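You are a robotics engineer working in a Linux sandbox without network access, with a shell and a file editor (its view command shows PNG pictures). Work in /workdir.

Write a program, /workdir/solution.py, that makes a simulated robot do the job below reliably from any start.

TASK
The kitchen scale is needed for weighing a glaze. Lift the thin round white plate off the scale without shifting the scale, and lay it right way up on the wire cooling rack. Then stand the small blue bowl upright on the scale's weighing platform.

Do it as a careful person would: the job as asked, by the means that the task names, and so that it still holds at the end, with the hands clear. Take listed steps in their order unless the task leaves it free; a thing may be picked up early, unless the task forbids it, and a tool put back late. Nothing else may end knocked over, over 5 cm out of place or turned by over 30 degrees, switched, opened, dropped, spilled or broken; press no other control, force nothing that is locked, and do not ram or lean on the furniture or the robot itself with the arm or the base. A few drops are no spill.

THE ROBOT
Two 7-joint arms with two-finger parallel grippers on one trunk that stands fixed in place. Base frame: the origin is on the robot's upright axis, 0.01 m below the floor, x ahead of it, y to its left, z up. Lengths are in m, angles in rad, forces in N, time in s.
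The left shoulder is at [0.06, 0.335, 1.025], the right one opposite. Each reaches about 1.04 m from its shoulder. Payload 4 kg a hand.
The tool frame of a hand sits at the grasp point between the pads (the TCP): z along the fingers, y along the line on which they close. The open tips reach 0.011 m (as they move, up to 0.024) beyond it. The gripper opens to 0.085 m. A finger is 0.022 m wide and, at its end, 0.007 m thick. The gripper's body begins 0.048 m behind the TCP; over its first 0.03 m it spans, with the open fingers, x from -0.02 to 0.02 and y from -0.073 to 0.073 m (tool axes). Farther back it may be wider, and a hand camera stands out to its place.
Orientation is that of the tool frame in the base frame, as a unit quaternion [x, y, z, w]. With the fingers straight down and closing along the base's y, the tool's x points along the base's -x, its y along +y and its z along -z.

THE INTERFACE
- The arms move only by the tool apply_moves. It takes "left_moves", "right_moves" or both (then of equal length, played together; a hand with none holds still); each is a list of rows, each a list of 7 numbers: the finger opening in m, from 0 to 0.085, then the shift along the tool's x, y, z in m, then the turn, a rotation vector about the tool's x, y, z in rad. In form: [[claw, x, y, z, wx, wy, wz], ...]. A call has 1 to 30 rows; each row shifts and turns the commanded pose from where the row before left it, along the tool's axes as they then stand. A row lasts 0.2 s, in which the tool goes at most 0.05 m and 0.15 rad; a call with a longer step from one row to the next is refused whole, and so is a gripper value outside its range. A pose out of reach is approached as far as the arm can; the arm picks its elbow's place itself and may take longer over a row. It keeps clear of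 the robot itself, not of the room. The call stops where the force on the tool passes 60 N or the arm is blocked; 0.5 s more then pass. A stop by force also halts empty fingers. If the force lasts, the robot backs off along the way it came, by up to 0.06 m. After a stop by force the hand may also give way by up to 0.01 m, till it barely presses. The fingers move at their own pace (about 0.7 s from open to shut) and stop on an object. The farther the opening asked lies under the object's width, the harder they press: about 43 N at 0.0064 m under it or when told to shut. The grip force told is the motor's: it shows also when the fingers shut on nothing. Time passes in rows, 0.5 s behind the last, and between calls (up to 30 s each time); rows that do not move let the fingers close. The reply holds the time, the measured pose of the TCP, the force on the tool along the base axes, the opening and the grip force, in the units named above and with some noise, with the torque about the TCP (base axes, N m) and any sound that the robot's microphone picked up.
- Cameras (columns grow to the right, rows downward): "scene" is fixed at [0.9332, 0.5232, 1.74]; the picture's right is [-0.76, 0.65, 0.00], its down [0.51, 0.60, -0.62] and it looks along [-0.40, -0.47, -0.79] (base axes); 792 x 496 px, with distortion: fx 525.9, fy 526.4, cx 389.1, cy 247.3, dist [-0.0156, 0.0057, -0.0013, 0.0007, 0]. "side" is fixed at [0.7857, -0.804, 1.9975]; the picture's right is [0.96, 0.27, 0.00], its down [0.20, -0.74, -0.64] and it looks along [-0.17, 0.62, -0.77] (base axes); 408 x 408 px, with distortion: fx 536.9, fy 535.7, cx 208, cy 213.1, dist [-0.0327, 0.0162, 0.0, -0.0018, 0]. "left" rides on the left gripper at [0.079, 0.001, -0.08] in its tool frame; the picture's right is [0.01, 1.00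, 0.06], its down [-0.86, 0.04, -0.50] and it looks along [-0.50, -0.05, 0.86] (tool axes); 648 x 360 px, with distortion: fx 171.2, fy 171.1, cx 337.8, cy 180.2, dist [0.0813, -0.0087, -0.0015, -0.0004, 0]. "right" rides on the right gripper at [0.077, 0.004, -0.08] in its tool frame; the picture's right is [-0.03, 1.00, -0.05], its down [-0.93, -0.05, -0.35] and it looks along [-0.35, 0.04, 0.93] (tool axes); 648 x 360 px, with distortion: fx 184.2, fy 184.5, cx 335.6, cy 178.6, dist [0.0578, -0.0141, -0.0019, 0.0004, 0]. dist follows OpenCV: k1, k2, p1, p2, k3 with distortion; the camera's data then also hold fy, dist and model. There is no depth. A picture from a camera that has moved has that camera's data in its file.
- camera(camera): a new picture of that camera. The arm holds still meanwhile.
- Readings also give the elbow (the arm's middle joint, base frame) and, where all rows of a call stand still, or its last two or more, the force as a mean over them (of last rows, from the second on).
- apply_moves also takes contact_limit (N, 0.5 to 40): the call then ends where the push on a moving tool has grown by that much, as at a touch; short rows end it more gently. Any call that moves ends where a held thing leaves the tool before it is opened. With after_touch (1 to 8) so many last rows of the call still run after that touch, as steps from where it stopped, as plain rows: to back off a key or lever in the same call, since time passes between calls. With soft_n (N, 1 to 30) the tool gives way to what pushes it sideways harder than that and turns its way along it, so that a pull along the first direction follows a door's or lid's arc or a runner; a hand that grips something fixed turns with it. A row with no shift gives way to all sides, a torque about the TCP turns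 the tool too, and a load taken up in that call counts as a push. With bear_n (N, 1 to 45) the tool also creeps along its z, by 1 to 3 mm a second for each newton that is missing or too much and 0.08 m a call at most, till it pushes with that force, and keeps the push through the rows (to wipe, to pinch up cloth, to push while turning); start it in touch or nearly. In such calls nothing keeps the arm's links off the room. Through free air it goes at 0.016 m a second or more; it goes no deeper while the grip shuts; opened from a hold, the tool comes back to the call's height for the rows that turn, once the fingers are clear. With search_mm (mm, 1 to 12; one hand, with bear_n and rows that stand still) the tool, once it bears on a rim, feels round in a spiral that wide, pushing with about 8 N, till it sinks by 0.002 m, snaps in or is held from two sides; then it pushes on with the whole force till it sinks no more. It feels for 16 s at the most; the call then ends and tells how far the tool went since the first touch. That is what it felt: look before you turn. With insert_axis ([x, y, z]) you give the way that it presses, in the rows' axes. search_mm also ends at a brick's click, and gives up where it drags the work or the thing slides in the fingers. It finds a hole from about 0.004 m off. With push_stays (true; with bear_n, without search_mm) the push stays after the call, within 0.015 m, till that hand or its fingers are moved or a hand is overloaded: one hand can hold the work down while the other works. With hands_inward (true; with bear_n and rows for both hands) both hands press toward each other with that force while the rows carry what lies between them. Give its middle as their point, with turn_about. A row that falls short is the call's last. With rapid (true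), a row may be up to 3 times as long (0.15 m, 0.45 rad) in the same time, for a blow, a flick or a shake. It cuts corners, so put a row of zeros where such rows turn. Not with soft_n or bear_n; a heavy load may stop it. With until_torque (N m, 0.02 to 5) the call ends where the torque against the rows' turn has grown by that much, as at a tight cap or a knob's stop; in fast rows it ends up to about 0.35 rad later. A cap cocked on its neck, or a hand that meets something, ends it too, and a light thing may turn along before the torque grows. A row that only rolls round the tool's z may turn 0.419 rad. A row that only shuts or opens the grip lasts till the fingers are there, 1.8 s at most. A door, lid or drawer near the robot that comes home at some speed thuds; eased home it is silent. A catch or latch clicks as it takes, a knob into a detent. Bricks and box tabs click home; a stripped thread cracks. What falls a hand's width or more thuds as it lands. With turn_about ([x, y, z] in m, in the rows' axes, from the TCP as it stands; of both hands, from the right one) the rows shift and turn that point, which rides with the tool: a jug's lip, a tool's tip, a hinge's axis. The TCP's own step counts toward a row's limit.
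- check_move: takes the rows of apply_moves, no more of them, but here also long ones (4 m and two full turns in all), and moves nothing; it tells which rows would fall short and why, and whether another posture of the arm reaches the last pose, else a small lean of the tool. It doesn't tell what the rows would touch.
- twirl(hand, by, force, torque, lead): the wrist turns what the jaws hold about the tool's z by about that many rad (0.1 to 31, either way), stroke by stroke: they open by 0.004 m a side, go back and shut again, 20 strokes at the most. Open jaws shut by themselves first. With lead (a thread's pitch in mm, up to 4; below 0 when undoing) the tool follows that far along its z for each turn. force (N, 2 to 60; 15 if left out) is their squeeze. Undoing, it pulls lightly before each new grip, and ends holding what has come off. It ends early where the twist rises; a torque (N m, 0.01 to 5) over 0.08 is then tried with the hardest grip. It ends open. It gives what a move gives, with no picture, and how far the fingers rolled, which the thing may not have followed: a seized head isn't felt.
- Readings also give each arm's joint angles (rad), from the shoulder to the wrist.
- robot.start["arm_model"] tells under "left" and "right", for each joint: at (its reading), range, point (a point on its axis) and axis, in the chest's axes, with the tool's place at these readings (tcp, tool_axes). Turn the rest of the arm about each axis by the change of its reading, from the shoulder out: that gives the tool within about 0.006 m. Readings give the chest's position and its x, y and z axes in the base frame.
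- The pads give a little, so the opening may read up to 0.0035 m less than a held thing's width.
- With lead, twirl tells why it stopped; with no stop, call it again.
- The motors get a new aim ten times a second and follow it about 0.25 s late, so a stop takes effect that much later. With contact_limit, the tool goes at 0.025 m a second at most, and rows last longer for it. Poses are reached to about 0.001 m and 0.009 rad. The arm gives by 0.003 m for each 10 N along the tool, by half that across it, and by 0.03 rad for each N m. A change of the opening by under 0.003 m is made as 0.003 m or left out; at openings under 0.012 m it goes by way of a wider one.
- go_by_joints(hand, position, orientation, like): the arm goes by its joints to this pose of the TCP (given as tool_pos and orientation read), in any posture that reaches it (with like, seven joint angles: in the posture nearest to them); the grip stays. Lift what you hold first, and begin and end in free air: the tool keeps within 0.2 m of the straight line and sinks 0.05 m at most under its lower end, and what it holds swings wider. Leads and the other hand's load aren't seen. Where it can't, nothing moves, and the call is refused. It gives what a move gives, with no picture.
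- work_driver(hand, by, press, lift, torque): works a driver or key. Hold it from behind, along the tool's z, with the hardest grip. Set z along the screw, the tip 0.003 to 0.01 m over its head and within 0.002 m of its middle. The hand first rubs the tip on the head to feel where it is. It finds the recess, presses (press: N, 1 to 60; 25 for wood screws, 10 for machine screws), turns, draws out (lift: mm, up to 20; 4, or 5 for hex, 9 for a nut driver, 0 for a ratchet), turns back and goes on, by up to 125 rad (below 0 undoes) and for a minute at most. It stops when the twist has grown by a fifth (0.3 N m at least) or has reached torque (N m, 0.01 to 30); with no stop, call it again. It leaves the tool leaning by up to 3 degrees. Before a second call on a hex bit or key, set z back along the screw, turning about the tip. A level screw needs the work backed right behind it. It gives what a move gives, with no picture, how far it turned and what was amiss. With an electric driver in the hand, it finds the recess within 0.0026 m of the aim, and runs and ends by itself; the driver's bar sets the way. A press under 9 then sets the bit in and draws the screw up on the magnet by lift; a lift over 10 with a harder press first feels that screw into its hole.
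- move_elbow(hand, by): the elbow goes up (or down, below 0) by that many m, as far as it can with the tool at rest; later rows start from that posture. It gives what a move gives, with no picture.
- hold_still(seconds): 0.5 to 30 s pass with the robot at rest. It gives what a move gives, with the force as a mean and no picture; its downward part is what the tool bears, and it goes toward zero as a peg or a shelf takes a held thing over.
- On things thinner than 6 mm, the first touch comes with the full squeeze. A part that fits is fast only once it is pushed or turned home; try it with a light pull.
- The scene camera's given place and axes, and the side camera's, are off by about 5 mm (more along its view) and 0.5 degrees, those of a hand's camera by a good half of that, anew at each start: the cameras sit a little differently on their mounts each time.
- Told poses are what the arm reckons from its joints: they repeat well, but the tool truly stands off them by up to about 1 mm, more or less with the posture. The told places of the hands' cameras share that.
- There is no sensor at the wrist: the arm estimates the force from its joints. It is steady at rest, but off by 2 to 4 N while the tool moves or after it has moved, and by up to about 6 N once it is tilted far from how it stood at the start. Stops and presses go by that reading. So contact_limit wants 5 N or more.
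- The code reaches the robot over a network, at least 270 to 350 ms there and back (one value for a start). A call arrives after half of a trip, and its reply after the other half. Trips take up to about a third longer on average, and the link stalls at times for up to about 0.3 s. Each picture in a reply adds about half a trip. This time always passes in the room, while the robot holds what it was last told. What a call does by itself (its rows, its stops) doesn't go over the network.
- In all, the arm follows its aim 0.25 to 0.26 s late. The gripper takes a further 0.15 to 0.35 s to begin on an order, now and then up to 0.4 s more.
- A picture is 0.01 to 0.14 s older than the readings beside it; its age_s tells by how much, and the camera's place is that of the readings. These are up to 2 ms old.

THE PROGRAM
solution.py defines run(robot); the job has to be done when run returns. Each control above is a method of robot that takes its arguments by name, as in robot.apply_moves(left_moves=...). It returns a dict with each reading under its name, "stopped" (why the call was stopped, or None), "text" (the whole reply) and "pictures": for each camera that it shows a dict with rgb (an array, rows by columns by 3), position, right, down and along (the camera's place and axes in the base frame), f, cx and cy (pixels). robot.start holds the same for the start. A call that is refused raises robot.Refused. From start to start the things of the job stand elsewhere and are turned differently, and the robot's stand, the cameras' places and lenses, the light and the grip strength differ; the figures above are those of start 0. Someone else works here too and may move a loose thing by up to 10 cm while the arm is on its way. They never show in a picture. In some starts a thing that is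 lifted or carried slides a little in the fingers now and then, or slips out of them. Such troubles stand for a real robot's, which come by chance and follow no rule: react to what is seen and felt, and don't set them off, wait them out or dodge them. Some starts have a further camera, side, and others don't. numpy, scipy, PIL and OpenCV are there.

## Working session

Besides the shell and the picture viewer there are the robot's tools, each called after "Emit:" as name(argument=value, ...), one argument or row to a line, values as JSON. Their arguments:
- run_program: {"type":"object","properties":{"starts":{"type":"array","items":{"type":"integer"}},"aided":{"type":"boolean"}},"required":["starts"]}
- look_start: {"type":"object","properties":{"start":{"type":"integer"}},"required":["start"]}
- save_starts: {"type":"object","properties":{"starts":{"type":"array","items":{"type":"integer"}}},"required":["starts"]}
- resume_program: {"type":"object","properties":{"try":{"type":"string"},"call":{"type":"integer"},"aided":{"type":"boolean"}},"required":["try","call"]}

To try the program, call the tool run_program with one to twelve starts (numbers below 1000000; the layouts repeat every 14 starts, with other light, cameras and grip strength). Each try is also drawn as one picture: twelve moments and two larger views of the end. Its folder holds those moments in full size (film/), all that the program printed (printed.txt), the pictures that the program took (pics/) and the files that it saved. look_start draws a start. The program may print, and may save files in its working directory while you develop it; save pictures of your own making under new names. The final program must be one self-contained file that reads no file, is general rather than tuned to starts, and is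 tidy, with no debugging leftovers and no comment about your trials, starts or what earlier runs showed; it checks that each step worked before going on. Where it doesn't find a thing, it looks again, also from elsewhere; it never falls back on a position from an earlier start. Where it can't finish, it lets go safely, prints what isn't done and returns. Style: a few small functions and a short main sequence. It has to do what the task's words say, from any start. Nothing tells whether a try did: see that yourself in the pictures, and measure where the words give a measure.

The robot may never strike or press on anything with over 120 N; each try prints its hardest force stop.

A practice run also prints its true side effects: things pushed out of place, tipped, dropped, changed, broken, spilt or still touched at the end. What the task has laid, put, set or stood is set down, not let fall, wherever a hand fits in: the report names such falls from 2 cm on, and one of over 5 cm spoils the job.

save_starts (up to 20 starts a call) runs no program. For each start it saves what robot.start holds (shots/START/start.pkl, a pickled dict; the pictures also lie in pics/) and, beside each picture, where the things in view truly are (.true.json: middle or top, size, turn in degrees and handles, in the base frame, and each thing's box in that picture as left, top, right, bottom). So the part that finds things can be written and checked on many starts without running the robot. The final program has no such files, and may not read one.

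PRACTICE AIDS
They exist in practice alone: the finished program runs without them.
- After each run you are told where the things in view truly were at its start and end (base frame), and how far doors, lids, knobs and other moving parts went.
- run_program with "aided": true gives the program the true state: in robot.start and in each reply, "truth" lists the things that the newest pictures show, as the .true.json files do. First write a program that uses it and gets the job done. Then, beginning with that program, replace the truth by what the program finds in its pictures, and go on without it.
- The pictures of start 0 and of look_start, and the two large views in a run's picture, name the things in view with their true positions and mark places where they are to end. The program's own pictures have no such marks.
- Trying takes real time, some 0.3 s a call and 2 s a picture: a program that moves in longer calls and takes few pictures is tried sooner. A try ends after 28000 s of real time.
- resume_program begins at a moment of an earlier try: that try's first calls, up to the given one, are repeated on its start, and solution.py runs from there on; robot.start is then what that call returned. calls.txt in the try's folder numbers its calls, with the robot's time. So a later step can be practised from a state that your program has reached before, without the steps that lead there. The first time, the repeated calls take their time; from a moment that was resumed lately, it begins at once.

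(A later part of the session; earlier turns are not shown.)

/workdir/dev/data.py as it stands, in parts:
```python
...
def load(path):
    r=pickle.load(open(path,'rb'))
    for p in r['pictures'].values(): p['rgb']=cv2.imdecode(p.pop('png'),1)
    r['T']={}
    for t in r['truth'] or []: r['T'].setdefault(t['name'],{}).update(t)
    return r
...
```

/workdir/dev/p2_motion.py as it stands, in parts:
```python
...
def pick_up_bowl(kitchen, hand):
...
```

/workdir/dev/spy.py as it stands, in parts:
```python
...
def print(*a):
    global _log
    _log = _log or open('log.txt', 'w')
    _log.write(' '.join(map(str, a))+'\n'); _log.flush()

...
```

```bash
cd /workdir && for s in 55 64; do echo == $s; sed -n '/DROP plate/,/plate_is_on_rack True/p' runs/015_start$s/log.txt | cut -c1-170 | sed 's/ q=\[[^]]*\]//' ; done
```

```text
== 55
!!!! DROP plate
#56 r t=100.7 p=[0.5799, -0.1923, 0.9695] F=[1.4, -2.5, 2.2] w=0.024 
      true side plate [0.674, -0.225, 0.938, 171.0, 7] [0.913, 0.962]
#57 r t=103.1 p=[0.5801, -0.1924, 0.9698] F=[0.6, -0.8, 3.5] w=0.006 
      true side plate [0.677, -0.227, 0.942, 171.0, 10] [0.911, 0.972]
<< carry_plate False
>> release_plate
#58 r t=105.0 p=[0.5815, -0.1923, 0.9643] F=[0.0, -2.0, 1.2] w=0.0036 
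      true side plate [0.678, -0.227, 0.938, 170.0, 8] [0.912, 0.964]
#59 r t=108.2 p=[0.5807, -0.1923, 0.945] F=[-2.8, -1.1, 8.5] w=0.0036 
      true side plate [0.679, -0.228, 0.932, 170.0, 1] [0.92, 0.943]
#60 r t=111.1 p=[0.5806, -0.1901, 0.9319] F=[-3.9, -0.1, 14.7] w=0.006 
      true side plate [0.677, -0.226, 0.942, 170.0, 15] [0.901, 0.983]
      true cooling rack [0.692, -0.323, 0.922, -156.0, 6] [0.9, 0.945]
#61 r t=113.6 p=[0.5808, -0.1887, 0.9323] F=[-1.1, -0.7, 12.8] w=0.0048 stopped in row 8 (right hand): TOUCH
      true side plate [0.678, -0.227, 0.94, 169.0, 14] [0.901, 0.98]
#62 r t=115.1 p=[0.5823, -0.1891, 0.938] F=[2.3, -1.3, 11.2] w=0.0036 
      true side plate [0.68, -0.228, 0.936, 169.0, 8] [0.908, 0.965]
      true cooling rack [0.693, -0.324, 0.92, -156.0, 4] [0.901, 0.939]
#63 r t=117.7 p=[0.5826, -0.1898, 0.94] F=[0.4, -2.6, 3.0] w=0.02 
      true side plate [0.682, -0.23, 0.931, 168.0, 0] [0.921, 0.942]
      true cooling rack [0.693, -0.325, 0.913, -156.0, 0] [0.903, 0.922]
#64 r t=121.9 p=[0.5341, -0.1716, 0.9333] F=[-0.1, -2.0, 2.7] w=0.02 
      true side plate [0.646, -0.207, 0.932, 174.0, 11] [0.897, 0.967]
#65 r t=123.4 p=[0.5335, -0.172, 1.0339] F=[0.2, -1.3, 3.1] w=0.02 
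      true side plate [0.647, -0.209, 0.931, 174.0, 0] [0.921, 0.942]
<< release_plate None
>> plate_is_on_rack
#66 r t=125.2 p=[0.5336, -0.1721, 1.104] F=[0.7, -1.6, 2.0] w=0.0853 
#67 r t=128.2 p=[0.5642, -0.2703, 1.1706] F=[0.5, -0.4, 0.2] w=0.0853 
#68 r t=130.0 p=[0.5633, -0.2697, 1.1716] F=[-0.2, 0.0, 0.3] w=0.0853 
   SEE@72 plate score 0.93 size 0.993 err [1.2 1.2 1.2] tilt 0.7/0
   SEE@72 rack score 0.84 size 1.000 err [7.  4.  0.3] yaw 1
<< plate_is_on_rack False
>> pick_up_plate
   PINCH heading -17 dip 27 firm True room 0.0092
#73 r t=143.4 p=[0.5166, -0.1688, 1.1043] F=[0.7, -2.6, 2.4] w=0.0853 
#74 r t=145.4 p=[0.517, -0.1691, 0.9732] F=[-0.8, -2.2, 2.7] w=0.0204 
   SEE@78 plate score 0.93 size 0.993 err [1.7 0.9 0.5] tilt 0.6/0
#79 r t=150.5 p=[0.525, -0.1721, 0.9447] F=[-0.6, -2.3, 3.8] w=0.0204 
#80 r t=153.8 p=[0.5584, -0.181, 0.9424] F=[-1.0, -2.4, 4.1] w=0.0204 
#81 r t=155.7 p=[0.5583, -0.1811, 0.9426] F=[-1.2, -2.4, 3.6] w=0.0048 
      true side plate [0.649, -0.209, 0.933, 174.0, 2] [0.92, 0.945]
#82 r t=158.0 p=[0.5587, -0.1814, 0.9668] F=[1.1, -2.8, 2.3] w=0.0044 
      true side plate [0.651, -0.21, 0.951, 174.0, 5] [0.932, 0.971]
<< pick_up_plate True
>> carry_plate
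      true side plate [0.651, -0.209, 0.953, 174.0, 4] [0.934, 0.971]
   SEE@86 plate score 0.91 size 0.993 err [1.8 0.9 0.6] tilt 4.4/4
   SEE@86 rack score 0.80 size 1.000 err [ 7.  10.   0.3] yaw 1
#87 r t=169.0 p=[0.6118, -0.2708, 0.9717] F=[0.1, -1.8, 0.9] w=0.0044 
      true side plate [0.7, -0.312, 0.958, 166.0, 4] [0.939, 0.977]
   SEE@91 plate score 0.94 size 0.993 err [1.1 0.4 0.6] tilt 3.6/4
   SEE@91 rack score 0.69 size 1.000 err [7.  7.  0.3] yaw 1
<< carry_plate True
>> release_plate
#92 r t=176.8 p=[0.611, -0.2713, 0.9659] F=[-1.2, -1.8, 0.0] w=0.0044 
      true side plate [0.697, -0.312, 0.941, 166.0, 10] [0.908, 0.973]
#93 r t=180.7 p=[0.6118, -0.2711, 0.943] F=[-0.6, -1.7, 3.6] w=0.0052 stopped in row 14 (right hand): TOUCH
      true side plate [0.7, -0.313, 0.932, 166.0, 0] [0.921, 0.943]
#94 r t=182.2 p=[0.612, -0.2717, 0.9517] F=[0.6, -2.2, 3.1] w=0.0048 
      true side plate [0.7, -0.313, 0.935, 166.0, 4] [0.916, 0.955]
#95 r t=183.9 p=[0.6121, -0.2717, 0.9505] F=[1.4, -1.4, 2.8] w=0.02 
      true side plate [0.699, -0.313, 0.932, 166.0, 0] [0.921, 0.942]
#96 r t=187.4 p=[0.5667, -0.2484, 0.9508] F=[0.5, -1.8, 2.9] w=0.02 
#97 r t=189.1 p=[0.5667, -0.2488, 1.0512] F=[-0.3, -2.1, 2.7] w=0.02 
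<< release_plate None
>> plate_is_on_rack
#98 r t=190.9 p=[0.5674, -0.2484, 1.1043] F=[-0.1, -2.5, 2.4] w=0.0853 
#99 r t=193.8 p=[0.5614, -0.3335, 1.1803] F=[0.8, 0.0, 0.3] w=0.0853 
#100 r t=194.9 p=[0.5623, -0.335, 1.1802] F=[1.1, -0.5, 1.0] w=0.0853 
   SEE@104 plate score 0.96 size 0.993 err [0.9 1.2 0.8] tilt 0.3/0
   SEE@104 rack score 0.80 size 1.000 err [4.  7.  0.3] yaw 1
<< plate_is_on_rack True
== 64
!!!! DROP plate
#56 r t=101.1 p=[0.5962, -0.1488, 0.9541] F=[-0.5, -0.2, -0.6] w=0.0241 
      true side plate [0.694, -0.162, 0.922, 163.0, 9] [0.892, 0.953]
#57 r t=103.5 p=[0.5963, -0.1489, 0.9542] F=[-1.0, -0.2, 1.1] w=0.0038 
      true side plate [0.7, -0.166, 0.94, 162.0, 4] [0.92, 0.96]
<< carry_plate False
>> release_plate
#58 r t=106.1 p=[0.596, -0.1477, 0.9479] F=[-1.2, -0.7, -0.3] w=0.0038 
      true side plate [0.698, -0.164, 0.925, 162.0, 8] [0.896, 0.953]
#59 r t=109.2 p=[0.5955, -0.1482, 0.9295] F=[-0.7, -0.9, 5.0] w=0.0038 
      true side plate [0.698, -0.165, 0.922, 161.0, 5] [0.9, 0.944]
#60 r t=112.0 p=[0.5958, -0.1457, 0.9178] F=[-3.9, 1.5, 11.5] w=0.0049 
      true side plate [0.698, -0.162, 0.917, 162.0, 9] [0.887, 0.947]
      true cooling rack [0.746, -0.325, 0.917, 2.0, 11] [0.884, 0.95]
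#61 r t=114.2 p=[0.5957, -0.1447, 0.9181] F=[-2.0, 0.4, 5.6] w=0.0038 stopped in row 6 (right hand): TOUCH
      true cooling rack [0.746, -0.325, 0.915, 2.0, 10] [0.885, 0.946]
#62 r t=115.7 p=[0.5964, -0.1461, 0.9246] F=[-0.6, 0.1, 4.4] w=0.0038 
      true side plate [0.699, -0.165, 0.923, 161.0, 8] [0.895, 0.951]
      true cooling rack [0.746, -0.328, 0.9, 2.0, 0] [0.89, 0.909]
#63 r t=118.2 p=[0.5962, -0.1463, 0.9252] F=[-0.3, 0.1, 0.7] w=0.0199 
      true side plate [0.701, -0.165, 0.918, 161.0, 1] [0.906, 0.93]
#64 r t=121.6 p=[0.5478, -0.132, 0.923] F=[0.9, 0.1, 0.6] w=0.0199 
      true side plate [0.656, -0.17, 0.917, 149.0, 3] [0.899, 0.934]
#65 r t=123.1 p=[0.5474, -0.1322, 1.0233] F=[0.3, -0.4, 0.1] w=0.0199 
<< release_plate None
>> plate_is_on_rack
#66 r t=124.8 p=[0.5475, -0.1314, 1.09] F=[0.3, -0.3, 0.3] w=0.0851 
#67 r t=127.3 p=[0.583, -0.2279, 1.158] F=[0.6, 0.4, -0.2] w=0.0851 
#68 r t=128.4 p=[0.5834, -0.2284, 1.1576] F=[0.1, 0.8, 0.0] w=0.0851 
   SEE@72 plate score 0.93 size 0.996 err [-0.6 -0.4 -0.9] tilt 3.0/3
   SEE@72 rack score 0.85 size 1.000 err [-4.  -2.  -0.2] yaw 3
<< plate_is_on_rack False
>> pick_up_plate
   PINCH heading -11 dip 27 firm True room 0.0078
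#73 r t=140.9 p=[0.5199, -0.1476, 1.09] F=[1.1, 0.2, -0.2] w=0.0851 
#74 r t=143.1 p=[0.5202, -0.1476, 0.9578] F=[0.3, -0.5, 0.1] w=0.0199 
   SEE@78 plate score 0.94 size 0.996 err [-0.5 -1.1 -1. ] tilt 3.0/3
#79 r t=148.2 p=[0.5276, -0.149, 0.9296] F=[1.0, 1.9, 0.6] w=0.0199 
#80 r t=151.4 p=[0.5628, -0.1551, 0.9245] F=[0.5, 0.3, 0.0] w=0.0199 
#81 r t=153.3 p=[0.5629, -0.1546, 0.926] F=[0.1, 0.3, 2.3] w=0.0056 
#82 r t=155.7 p=[0.5629, -0.1556, 0.9535] F=[-0.1, -0.1, -3.8] w=0.0053 
      true side plate [0.656, -0.17, 0.939, 149.0, 5] [0.918, 0.96]
<< pick_up_plate True
>> carry_plate
   SEE@86 plate score 0.92 size 0.996 err [ 0.   0.1 -0.1] tilt 4.9/5
   SEE@86 rack score 0.83 size 1.000 err [-4.  -2.  -0.2] yaw 3
#87 r t=166.2 p=[0.6585, -0.2857, 0.955] F=[-0.5, 0.1, -4.4] w=0.0053 
      true side plate [0.742, -0.329, 0.943, 130.0, 4] [0.925, 0.96]
   SEE@91 plate score 0.88 size 0.996 err [-0.2 -0.3  0.1] tilt 3.2/4
   SEE@91 rack score 0.59 size 1.000 err [-4.   1.  -0.2] yaw 3
<< carry_plate True
>> release_plate
#92 r t=174.9 p=[0.6586, -0.2847, 0.9497] F=[1.2, 1.1, -0.3] w=0.0049 
      true side plate [0.74, -0.327, 0.927, 130.0, 10] [0.894, 0.959]
#93 r t=178.8 p=[0.6584, -0.2847, 0.9308] F=[0.1, 1.9, 2.3] w=0.0059 stopped in row 14 (right hand): TOUCH
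      true side plate [0.742, -0.329, 0.92, 130.0, 2] [0.906, 0.934]
#94 r t=180.2 p=[0.6595, -0.2849, 0.9392] F=[1.0, 0.5, 1.3] w=0.0053 
      true side plate [0.743, -0.329, 0.923, 130.0, 6] [0.901, 0.945]
#95 r t=182.4 p=[0.6595, -0.2848, 0.9389] F=[-0.5, 0.4, 0.3] w=0.0199 
      true side plate [0.742, -0.328, 0.92, 130.0, 2] [0.905, 0.934]
#96 r t=185.9 p=[0.6152, -0.2614, 0.9388] F=[1.0, 0.7, -0.2] w=0.0199 
      true side plate [0.742, -0.328, 0.918, 130.0, 0] [0.908, 0.928]
#97 r t=187.4 p=[0.6153, -0.2613, 1.0388] F=[0.3, 0.5, -0.1] w=0.0199 
<< release_plate None
>> plate_is_on_rack
#98 r t=189.1 p=[0.6159, -0.2614, 1.0893] F=[-0.2, 1.1, 0.1] w=0.0851 
#99 r t=191.9 p=[0.6019, -0.3458, 1.1733] F=[0.5, 0.4, -0.4] w=0.0851 
#100 r t=193.0 p=[0.6036, -0.3475, 1.1719] F=[-0.2, 0.6, 0.0] w=0.0851 
   SEE@104 plate score 0.95 size 0.996 err [-1.2 -0.1 -0.4] tilt 0.5/0
   SEE@104 rack score 0.78 size 1.000 err [-4.   4.  -0.2] yaw 3
<< plate_is_on_rack True
```

```bash
cd /workdir && python3 - <<'E'
import glob,re,numpy as np
for d in sorted(glob.glob('runs/01[0-5]_*')):
    try: L=open(d+'/log.txt').read()
    except: continue
    out=[]
    for what,name in (('plate','side plate'),('bowl','small bowl')):
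        for seg in re.findall(rf'>> pick_up_{what}(.*?)<< carry_{what}',L,re.S):
            seg=seg.split('!!!! DROP')[0]
            rel=[];p=None
            for l in seg.split('\n'):
                m=re.search(r'p=(\[.*?\]) F=.*w=([\d.]+)',l)
                if m and l.split()[1]==('r' if what=='plate' else 'l'):
                    p=np.array(eval(m[1])); w=float(m[2])
                    if w>0.015: rel=[]
                m=re.search(rf'true {name} (\[.*?\])',l)
                if m and p is not None and w<0.015:
                    t=eval(m[1]); rel.append((np.linalg.norm(np.array(t[:2])-p[:2]),t[2]-p[2],t[4]))
            if len(rel)>2:
                r=np.array(rel[1:]); dd=r[-1]-r[0]
                out.append(f"{what} d={dd[0]*1000:.0f},{dd[1]*1000:.0f} tilt {r[0,2]:.0f}->{r[:,2].max():.0f}")
    print(d[5:],' | '.join(out))
E
python3 - <<'E'
import pickle,glob
for f in sorted(glob.glob('/workdir/runs/015_start65/rec_*.pkl'))[:10]:
    print(f[-11:],pickle.load(open(f,'rb'))['read']['clock'])
E
head -12 runs/015_start65/calls.txt | cut -c1-200
```

```text
010_start0 plate d=0,2 tilt 4->4 | bowl d=1,1 tilt 1->1 | bowl d=1,0 tilt 1->1
010_start9 plate d=0,0 tilt 4->4 | bowl d=-0,1 tilt 0->1
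011_start20 plate d=0,1 tilt 5->5 | bowl d=-0,1 tilt 0->1
011_start21 plate d=-0,1 tilt 4->4 | bowl d=0,-0 tilt 1->1
011_start22 plate d=0,0 tilt 4->4 | bowl d=0,2 tilt 1->1
011_start24 plate d=-0,-1 tilt 4->4 | bowl d=1,0 tilt 1->1
011_start25 plate d=0,1 tilt 5->5 | bowl d=-0,-1 tilt 1->1
011_start26 plate d=4,3 tilt 5->6 | bowl d=2,-5 tilt 1->2
011_start27 plate d=-5,3 tilt 4->4 | bowl d=0,1 tilt 2->2
011_start29 plate d=0,0 tilt 4->4 | bowl d=-1,-0 tilt 0->1
011_start30 plate d=1,2 tilt 5->5 | bowl d=-1,-0 tilt 0->0
011_start31 plate d=-0,1 tilt 4->4 | bowl d=-0,1 tilt 1->1
011_start32 plate d=0,1 tilt 5->5 | bowl d=1,1 tilt 2->2
011_start33 plate d=0,2 tilt 5->5 | bowl d=0,0 tilt 1->1
012_start34 plate d=-0,1 tilt 5->5 | bowl d=-0,1 tilt 1->2
012_start35 plate d=1,1 tilt 5->5 | bowl d=-1,-0 tilt 0->1
012_start36 plate d=3,2 tilt 4->5 | bowl d=1,-3 tilt 1->1
012_start37 plate d=2,12 tilt 11->11 | bowl d=-0,-1 tilt 1->2
012_start38 plate d=-3,1 tilt 4->5 | bowl d=1,-1 tilt 1->1
012_start39 plate d=3,2 tilt 5->5 | bowl d=2,-1 tilt 1->8
012_start41 plate d=1,0 tilt 4->4 | bowl d=4,-11 tilt 2->2
012_start42 plate d=1,1 tilt 6->6 | bowl d=1,2 tilt 1->1
012_start44 plate d=-0,2 tilt 5->5 | bowl d=-0,1 tilt 1->1
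012_start45 plate d=0,0 tilt 4->4 | bowl d=0,1 tilt 1->1
012_start46 plate d=-2,2 tilt 5->5 | bowl d=0,-2 tilt 0->2
012_start47 plate d=-0,1 tilt 4->4 | bowl d=7,11 tilt 13->13
013_start48 plate d=0,0 tilt 5->5 | plate d=4,16 tilt 13->13 | bowl d=1,1 tilt 0->1 | bowl d=1,-1 tilt 0->1
013_start49 plate d=1,1 tilt 5->5 | plate d=0,1 tilt 1->1 | bowl d=5,-1 tilt 5->5 | bowl d=-3,-7 tilt 23->23
013_start50 plate d=1,1 tilt 4->4 | plate d=-1,1 tilt 4->4 | bowl d=1,-5 tilt 1->1 | bowl d=-1,-1 tilt 1->1
013_start51 plate d=0,0 tilt 5->5 | plate d=0,-1 tilt 2->3 | plate d=-0,2 tilt 4->4 | bowl d=-1,0 tilt 1->1 | bowl d=0,-2 tilt 1->1
013_start52 plate d=3,3 tilt 4->6 | bowl d=0,1 tilt 1->1 | bowl d=0,1 tilt 1->1
013_start53 plate d=-0,1 tilt 3->3 | plate d=-0,1 tilt 4->4 | bowl d=-1,0 tilt 2->2 | bowl d=-1,-1 tilt 1->2
013_start54 plate d=-2,3 tilt 5->5 | plate d=1,1 tilt 5->5 | bowl d=1,-0 tilt 2->2 | bowl d=1,2 tilt 1->1
013_start55 plate d=0,1 tilt 5->5 | plate d=-1,-9 tilt 4->10 | bowl d=-1,-0 tilt 1->1
014_start51 plate d=-0,1 tilt 4->4 | plate d=-0,1 tilt 5->5 | bowl d=0,1 tilt 1->1 | bowl d=-0,-0 tilt 0->0
014_start55 plate d=1,-1 tilt 4->5 | plate d=-0,-4 tilt 3->5 | bowl d=1,-7 tilt 2->4 | bowl d=1,1 tilt 2->2
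014_start56 plate d=-0,0 tilt 6->6 | plate d=0,1 tilt 6->6 | bowl d=-0,-1 tilt 1->1 | bowl d=1,1 tilt 0->1
014_start57 plate d=-5,3 tilt 4->4 | bowl d=1,0 tilt 0->1 | bowl d=-0,-0 tilt 0->1
014_start58 plate d=0,0 tilt 5->5 | plate d=-1,2 tilt 5->5 | bowl d=-0,0 tilt 0->0 | bowl d=0,-1 tilt 1->1
014_start59 plate d=-1,-0 tilt 4->4 | plate d=-1,1 tilt 1->1 | bowl d=-0,-0 tilt 0->1 | bowl d=1,-1 tilt 1->1
014_start60 plate d=0,2 tilt 5->5 | plate d=1,1 tilt 5->5 | bowl d=2,2 tilt 1->1 | bowl d=5,8 tilt 9->9
014_start61 plate d=-1,-0 tilt 4->4 | plate d=0,1 tilt 4->4 | bowl d=-0,-1 tilt 0->1 | bowl d=-0,-1 tilt 1->1
015_start55 plate d=-1,1 tilt 4->4 | plate d=1,2 tilt 5->5 | bowl d=-1,-0 tilt 1->1 | bowl d=2,-14 tilt 1->1
015_start57 plate d=-0,1 tilt 4->4 | bowl d=-1,0 tilt 1->1 | bowl d=2,-9 tilt 1->3
015_start62 plate d=-2,1 tilt 5->5 | plate d=0,2 tilt 5->5 | bowl d=1,-0 tilt 1->1 | bowl d=3,-4 tilt 1->4
015_start63 plate d=1,1 tilt 4->4 | plate d=0,0 tilt 2->2 | bowl d=5,9 tilt 10->10 | bowl d=1,1 tilt 1->1
015_start64 plate d=-6,2 tilt 4->6 | bowl d=1,2 tilt 1->1 | bowl d=0,-0 tilt 1->1
015_start65 plate d=-0,1 tilt 5->5 | bowl d=-0,-1 tilt 1->1 | bowl d=-0,0 tilt 2->2
015_start66 plate d=1,1 tilt 4->4 | bowl d=-1,-0 tilt 1->1 | bowl d=0,0 tilt 1->1
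015_start67 plate d=-2,1 tilt 5->5 | plate d=0,2 tilt 5->5 | bowl d=9,4 tilt 13->13 | bowl d=-0,0 tilt 0->1
rec_000.pkl 0.0
rec_003.pkl 3.5
rec_004.pkl 3.5
rec_005.pkl 3.5
rec_006.pkl 3.5
rec_009.pkl 12.3
rec_012.pkl 20.4
rec_015.pkl 25.9
rec_016.pkl 25.9
rec_017.pkl 25.9
1 2.5 s apply_moves
2 3.5 s apply_moves
3 3.8 s camera
4 4.3 s camera
5 4.8 s camera
6 5.3 s camera
7 11.3 s apply_moves
8 12.3 s apply_moves
9 12.6 s camera
10 19.4 s apply_moves
11 20.4 s apply_moves
12 20.7 s camera
```

```bash
cd /workdir && for r in 015_start55 012_start41 015_start57 015_start67; do echo == $r; python3 - <<E
import re
L=open('runs/$r/log.txt').read()
segs=re.findall(r'>> pick_up_bowl(.*?)<< release_bowl',L,re.S)
seg=segs[0] if '$r'.endswith('67') else segs[-1]
print(re.sub(r' q=\[.*?\]','',seg))
E
done | cut -c1-150
```

```text
== 015_start55

#149 l t=261.6 p=[0.4732, 0.2342, 1.1045] F=[-0.3, 0.1, 0.6] w=0.0364 
#150 l t=263.3 p=[0.4724, 0.2347, 1.0266] F=[0.1, -0.6, 1.0] w=0.0364 
   SEE@154 bowl score 0.93 size 0.976 err [-1.3 -0.7  0.2] tilt 0.7/0
#155 l t=269.3 p=[0.487, 0.2321, 0.9722] F=[0.2, 0.3, 1.0] w=0.0364 
#156 l t=271.1 p=[0.4872, 0.2322, 0.9724] F=[1.1, -0.1, 1.2] w=0.004 
      true small bowl [0.546, 0.219, 0.941, 31.0, 2] [0.901, 0.981]
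#157 l t=273.2 p=[0.4869, 0.2317, 1.0085] F=[0.0, 0.4, -2.9] w=0.004 
      true small bowl [0.545, 0.219, 0.976, 31.0, 1] [0.938, 1.014]
<< pick_up_bowl True
>> carry_bowl
   SEE@161 bowl score 0.90 size 0.976 err [-1.  -1.1 -0.9] tilt 1.6/1
   SEE@161 scale score 0.97 size 0.998 err [-0.   1.5  1.2] yaw 0
#162 l t=279.7 p=[0.495, 0.1336, 1.0099] F=[1.0, 1.6, -3.0] w=0.004 
      true small bowl [0.55, 0.109, 0.97, 20.0, 1] [0.933, 1.008]
#163 l t=281.8 p=[0.5476, 0.0621, 1.0095] F=[-0.5, 0.9, -2.8] w=0.004 
      true small bowl [0.602, 0.033, 0.963, 16.0, 1] [0.925, 1.001]
#164 l t=284.4 p=[0.6475, 0.0199, 1.0072] F=[-0.8, 0.9, -2.5] w=0.004 
      true small bowl [0.702, -0.009, 0.961, 16.0, 1] [0.923, 0.999]
   SEE@168 bowl score 0.88 size 0.976 err [-0.7 -0.8 -0.2] tilt 0.4/1
   SEE@168 scale score 0.93 size 0.997 err [-0.3  1.   1.2] yaw 0
<< carry_bowl True
>> release_bowl
#169 l t=289.6 p=[0.6473, 0.0201, 1.0037] F=[-1.2, 0.9, -0.6] w=0.004 stopped in row 5 (left hand): TOUCH
      true small bowl [0.702, -0.009, 0.958, 16.0, 0] [0.921, 0.995]
#170 l t=291.2 p=[0.6473, 0.0201, 1.0039] F=[-1.3, 0.7, 0.6] w=0.03 
#171 l t=293.9 p=[0.6206, 0.0342, 1.119] F=[0.2, 0.5, -0.6] w=0.03 

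== 012_start41

#82 l t=134.0 p=[0.4785, 0.3206, 1.1045] F=[-1.0, 2.1, 0.4] w=0.036 
#83 l t=135.8 p=[0.4802, 0.318, 1.0263] F=[-2.7, 2.3, -0.4] w=0.036 
   SEE@86 bowl score 0.93 size 0.981 err [-1.  -0.4  1.1] tilt 1.1/0
#87 l t=140.9 p=[0.4937, 0.3184, 0.9726] F=[-0.8, 2.2, 0.1] w=0.036 
#88 l t=142.8 p=[0.4941, 0.3179, 0.9741] F=[-2.0, 1.3, 2.2] w=0.0043 
      true small bowl [0.554, 0.319, 0.94, 41.0, 0] [0.903, 0.977]
#89 l t=144.8 p=[0.494, 0.3186, 1.0093] F=[-1.8, 1.3, -3.1] w=0.0043 
      true small bowl [0.553, 0.32, 0.973, 42.0, 2] [0.934, 1.012]
<< pick_up_bowl True
>> carry_bowl
   SEE@92 bowl score 0.95 size 0.981 err [-0.6 -1.1  1.1] tilt 0.9/2
   SEE@92 scale score 0.98 size 0.996 err [ 0.4 -0.5  1.7] yaw 0
busy -0.02
#93 l t=148.9 p=[0.5241, 0.2177, 1.0076] F=[-0.6, 2.2, -2.1] w=0.004 
      true small bowl [0.584, 0.205, 0.971, 31.0, 2] [0.932, 1.01]
#94 l t=151.5 p=[0.5746, 0.1226, 1.008] F=[-0.7, 2.0, -1.5] w=0.004 
      true small bowl [0.632, 0.101, 0.968, 23.0, 2] [0.929, 1.007]
#95 l t=154.3 p=[0.6455, 0.0161, 1.008] F=[-0.9, 2.8, -1.6] w=0.004 
      true small bowl [0.702, -0.012, 0.961, 16.0, 2] [0.921, 1.001]
   SEE@98 bowl score 0.88 size 0.981 err [-1.6  0.6  0.1] tilt 1.9/2
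   SEE@98 scale score 0.95 size 0.994 err [-0.4 -0.5  1.7] yaw -0
<< carry_bowl True
>> release_bowl
#99 l t=158.2 p=[0.6453, 0.0164, 1.0049] F=[-0.6, 1.2, 0.1] w=0.004 stopped in row 5 (left hand): TOUCH
      true small bowl [0.702, -0.012, 0.959, 16.0, 2] [0.919, 0.998]
#100 l t=160.0 p=[0.6453, 0.0164, 1.0051] F=[-1.0, 0.6, 0.6] w=0.03 
      true small bowl [0.702, -0.013, 0.958, 16.0, 0] [0.921, 0.994]
#101 l t=162.8 p=[0.6165, 0.0321, 1.1207] F=[-1.2, 0.7, -1.1] w=0.03 

== 015_start57

#123 l t=198.6 p=[0.6315, 0.1507, 1.0924] F=[-0.4, 0.8, 2.0] w=0.0366 
#124 l t=200.0 p=[0.6326, 0.1516, 1.0311] F=[-0.9, 0.8, 1.5] w=0.0366 
   SEE@128 bowl score 0.92 size 0.981 err [-0.4  0.5 -0.8] tilt 0.8/0
#129 l t=205.9 p=[0.6467, 0.147, 0.9763] F=[-0.8, -1.2, 1.1] w=0.0366 
#130 l t=207.7 p=[0.6468, 0.1469, 0.9768] F=[0.7, -0.1, 2.5] w=0.0041 
      true small bowl [0.703, 0.128, 0.946, 147.0, 1] [0.907, 0.985]
#131 l t=209.4 p=[0.6461, 0.1471, 0.9948] F=[-0.1, 0.8, -1.2] w=0.0041 
      true small bowl [0.702, 0.128, 0.964, 147.0, 1] [0.925, 1.002]
<< pick_up_bowl True
>> carry_bowl
   SEE@135 bowl score 0.88 size 0.981 err [ 0.8  1.9 -0.6] tilt 1.4/1
   SEE@135 scale score 0.96 size 1.001 err [-0.1 -1.   0.8] yaw 0
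#136 l t=214.6 p=[0.6561, 0.1142, 0.9959] F=[-1.3, -0.3, 0.3] w=0.0041 
      true small bowl [0.711, 0.093, 0.964, 145.0, 0] [0.926, 1.001]
#137 l t=216.2 p=[0.6647, 0.0813, 0.9965] F=[-1.5, -0.7, 0.1] w=0.0041 
      true small bowl [0.719, 0.057, 0.959, 143.0, 1] [0.922, 0.996]
#138 l t=217.8 p=[0.6726, 0.0485, 0.9931] F=[-1.5, 0.9, -0.6] w=0.0041 
      true small bowl [0.728, 0.024, 0.953, 141.0, 3] [0.912, 0.995]
   SEE@142 bowl score 0.90 size 0.981 err [-1.2  1.3 -0.1] tilt 3.5/3
   SEE@142 scale score 0.94 size 1.001 err [-0.4  0.2  0.8] yaw 0
<< carry_bowl True
>> release_bowl
#143 l t=223.3 p=[0.6734, 0.0486, 0.9861] F=[-0.8, 0.7, 0.9] w=0.0041 stopped in row 7 (left hand): TOUCH
      true small bowl [0.729, 0.024, 0.947, 141.0, 3] [0.906, 0.988]
#144 l t=224.9 p=[0.6734, 0.0485, 0.9863] F=[-0.8, 0.7, 1.9] w=0.03 
      true small bowl [0.729, 0.026, 0.946, 142.0, 0] [0.909, 0.982]
#145 l t=227.4 p=[0.6452, 0.061, 1.1021] F=[-1.4, -0.3, 1.3] w=0.03 

== 015_start67

#124 l t=217.3 p=[0.5727, 0.1808, 1.0916] F=[-1.0, -0.6, 1.0] w=0.036 
#125 l t=219.7 p=[0.5731, 0.1818, 1.0132] F=[0.4, -1.0, -1.3] w=0.036 
   SEE@129 bowl score 0.90 size 0.977 err [ 0.3  0.5 -2.1] tilt 0.7/0
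#130 l t=225.3 p=[0.5847, 0.1771, 0.9577] F=[-0.8, -1.0, 0.0] w=0.036 
#131 l t=226.9 p=[0.585, 0.1772, 0.9587] F=[2.1, 2.8, 0.3] w=0.0041 
      true small bowl [0.64, 0.158, 0.929, 178.0, 1] [0.891, 0.967]
#132 l t=229.1 p=[0.5849, 0.1775, 0.9953] F=[-1.4, -0.2, -3.4] w=0.0097 
      true small bowl [0.635, 0.16, 0.951, 179.0, 13] [0.898, 1.005]
<< pick_up_bowl True
>> carry_bowl
      true small bowl [0.641, 0.158, 0.961, 178.0, 2] [0.923, 1.0]
   SEE@136 bowl score 0.87 size 0.977 err [ 1.4  2.1 -1.3] tilt 1.0/2
   SEE@136 scale score 0.94 size 1.002 err [ 0.5  0.9 -0.4] yaw -0
#137 l t=234.4 p=[0.6433, 0.1203, 0.9941] F=[-2.1, 0.4, -4.2] w=0.0041 
      true small bowl [0.699, 0.097, 0.958, 175.0, 1] [0.92, 0.997]
#138 l t=236.2 p=[0.6621, 0.0525, 0.9951] F=[-0.2, 1.5, -2.6] w=0.0041 
      true small bowl [0.716, 0.025, 0.96, 170.0, 1] [0.921, 0.998]
#139 l t=237.7 p=[0.6555, 0.0212, 0.9955] F=[1.7, 1.5, -2.4] w=0.0041 
      true small bowl [0.709, -0.01, 0.955, 167.0, 1] [0.917, 0.993]
!!!! DROP bowl
#140 l t=239.4 p=[0.6551, 0.0214, 0.9956] F=[0.9, -0.4, -0.2] w=0.0239 
      true small bowl [0.707, -0.008, 0.946, 168.0, 0] [0.91, 0.983]
#141 l t=241.0 p=[0.655, 0.0215, 0.995] F=[1.4, -1.4, -1.2] w=0.0041 
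      true small bowl [0.71, -0.01, 0.946, 167.0, 0] [0.909, 0.983]
<< carry_bowl False
>> release_bowl
#142 l t=242.8 p=[0.6555, 0.0214, 0.9939] F=[-0.7, 0.2, -1.1] w=0.0041 stopped in row 5 (left hand): TOUCH
#143 l t=244.5 p=[0.6552, 0.0216, 0.9938] F=[-0.5, 0.6, -1.1] w=0.0041 stopped in row 4 (left hand): TOUCH
      true small bowl [0.71, -0.01, 0.947, 167.0, 1] [0.909, 0.984]
#144 l t=246.1 p=[0.6549, 0.0218, 0.9938] F=[0.2, 1.0, 0.0] w=0.0041 stopped in row 4 (left hand): TOUCH
#145 l t=247.7 p=[0.6553, 0.0211, 0.9935] F=[-0.6, -0.8, -1.0] w=0.03 
      true small bowl [0.71, -0.01, 0.946, 167.0, 0] [0.91, 0.983]
#146 l t=250.8 p=[0.6259, 0.038, 1.108] F=[1.9, -0.2, -1.6] w=0.03 
```

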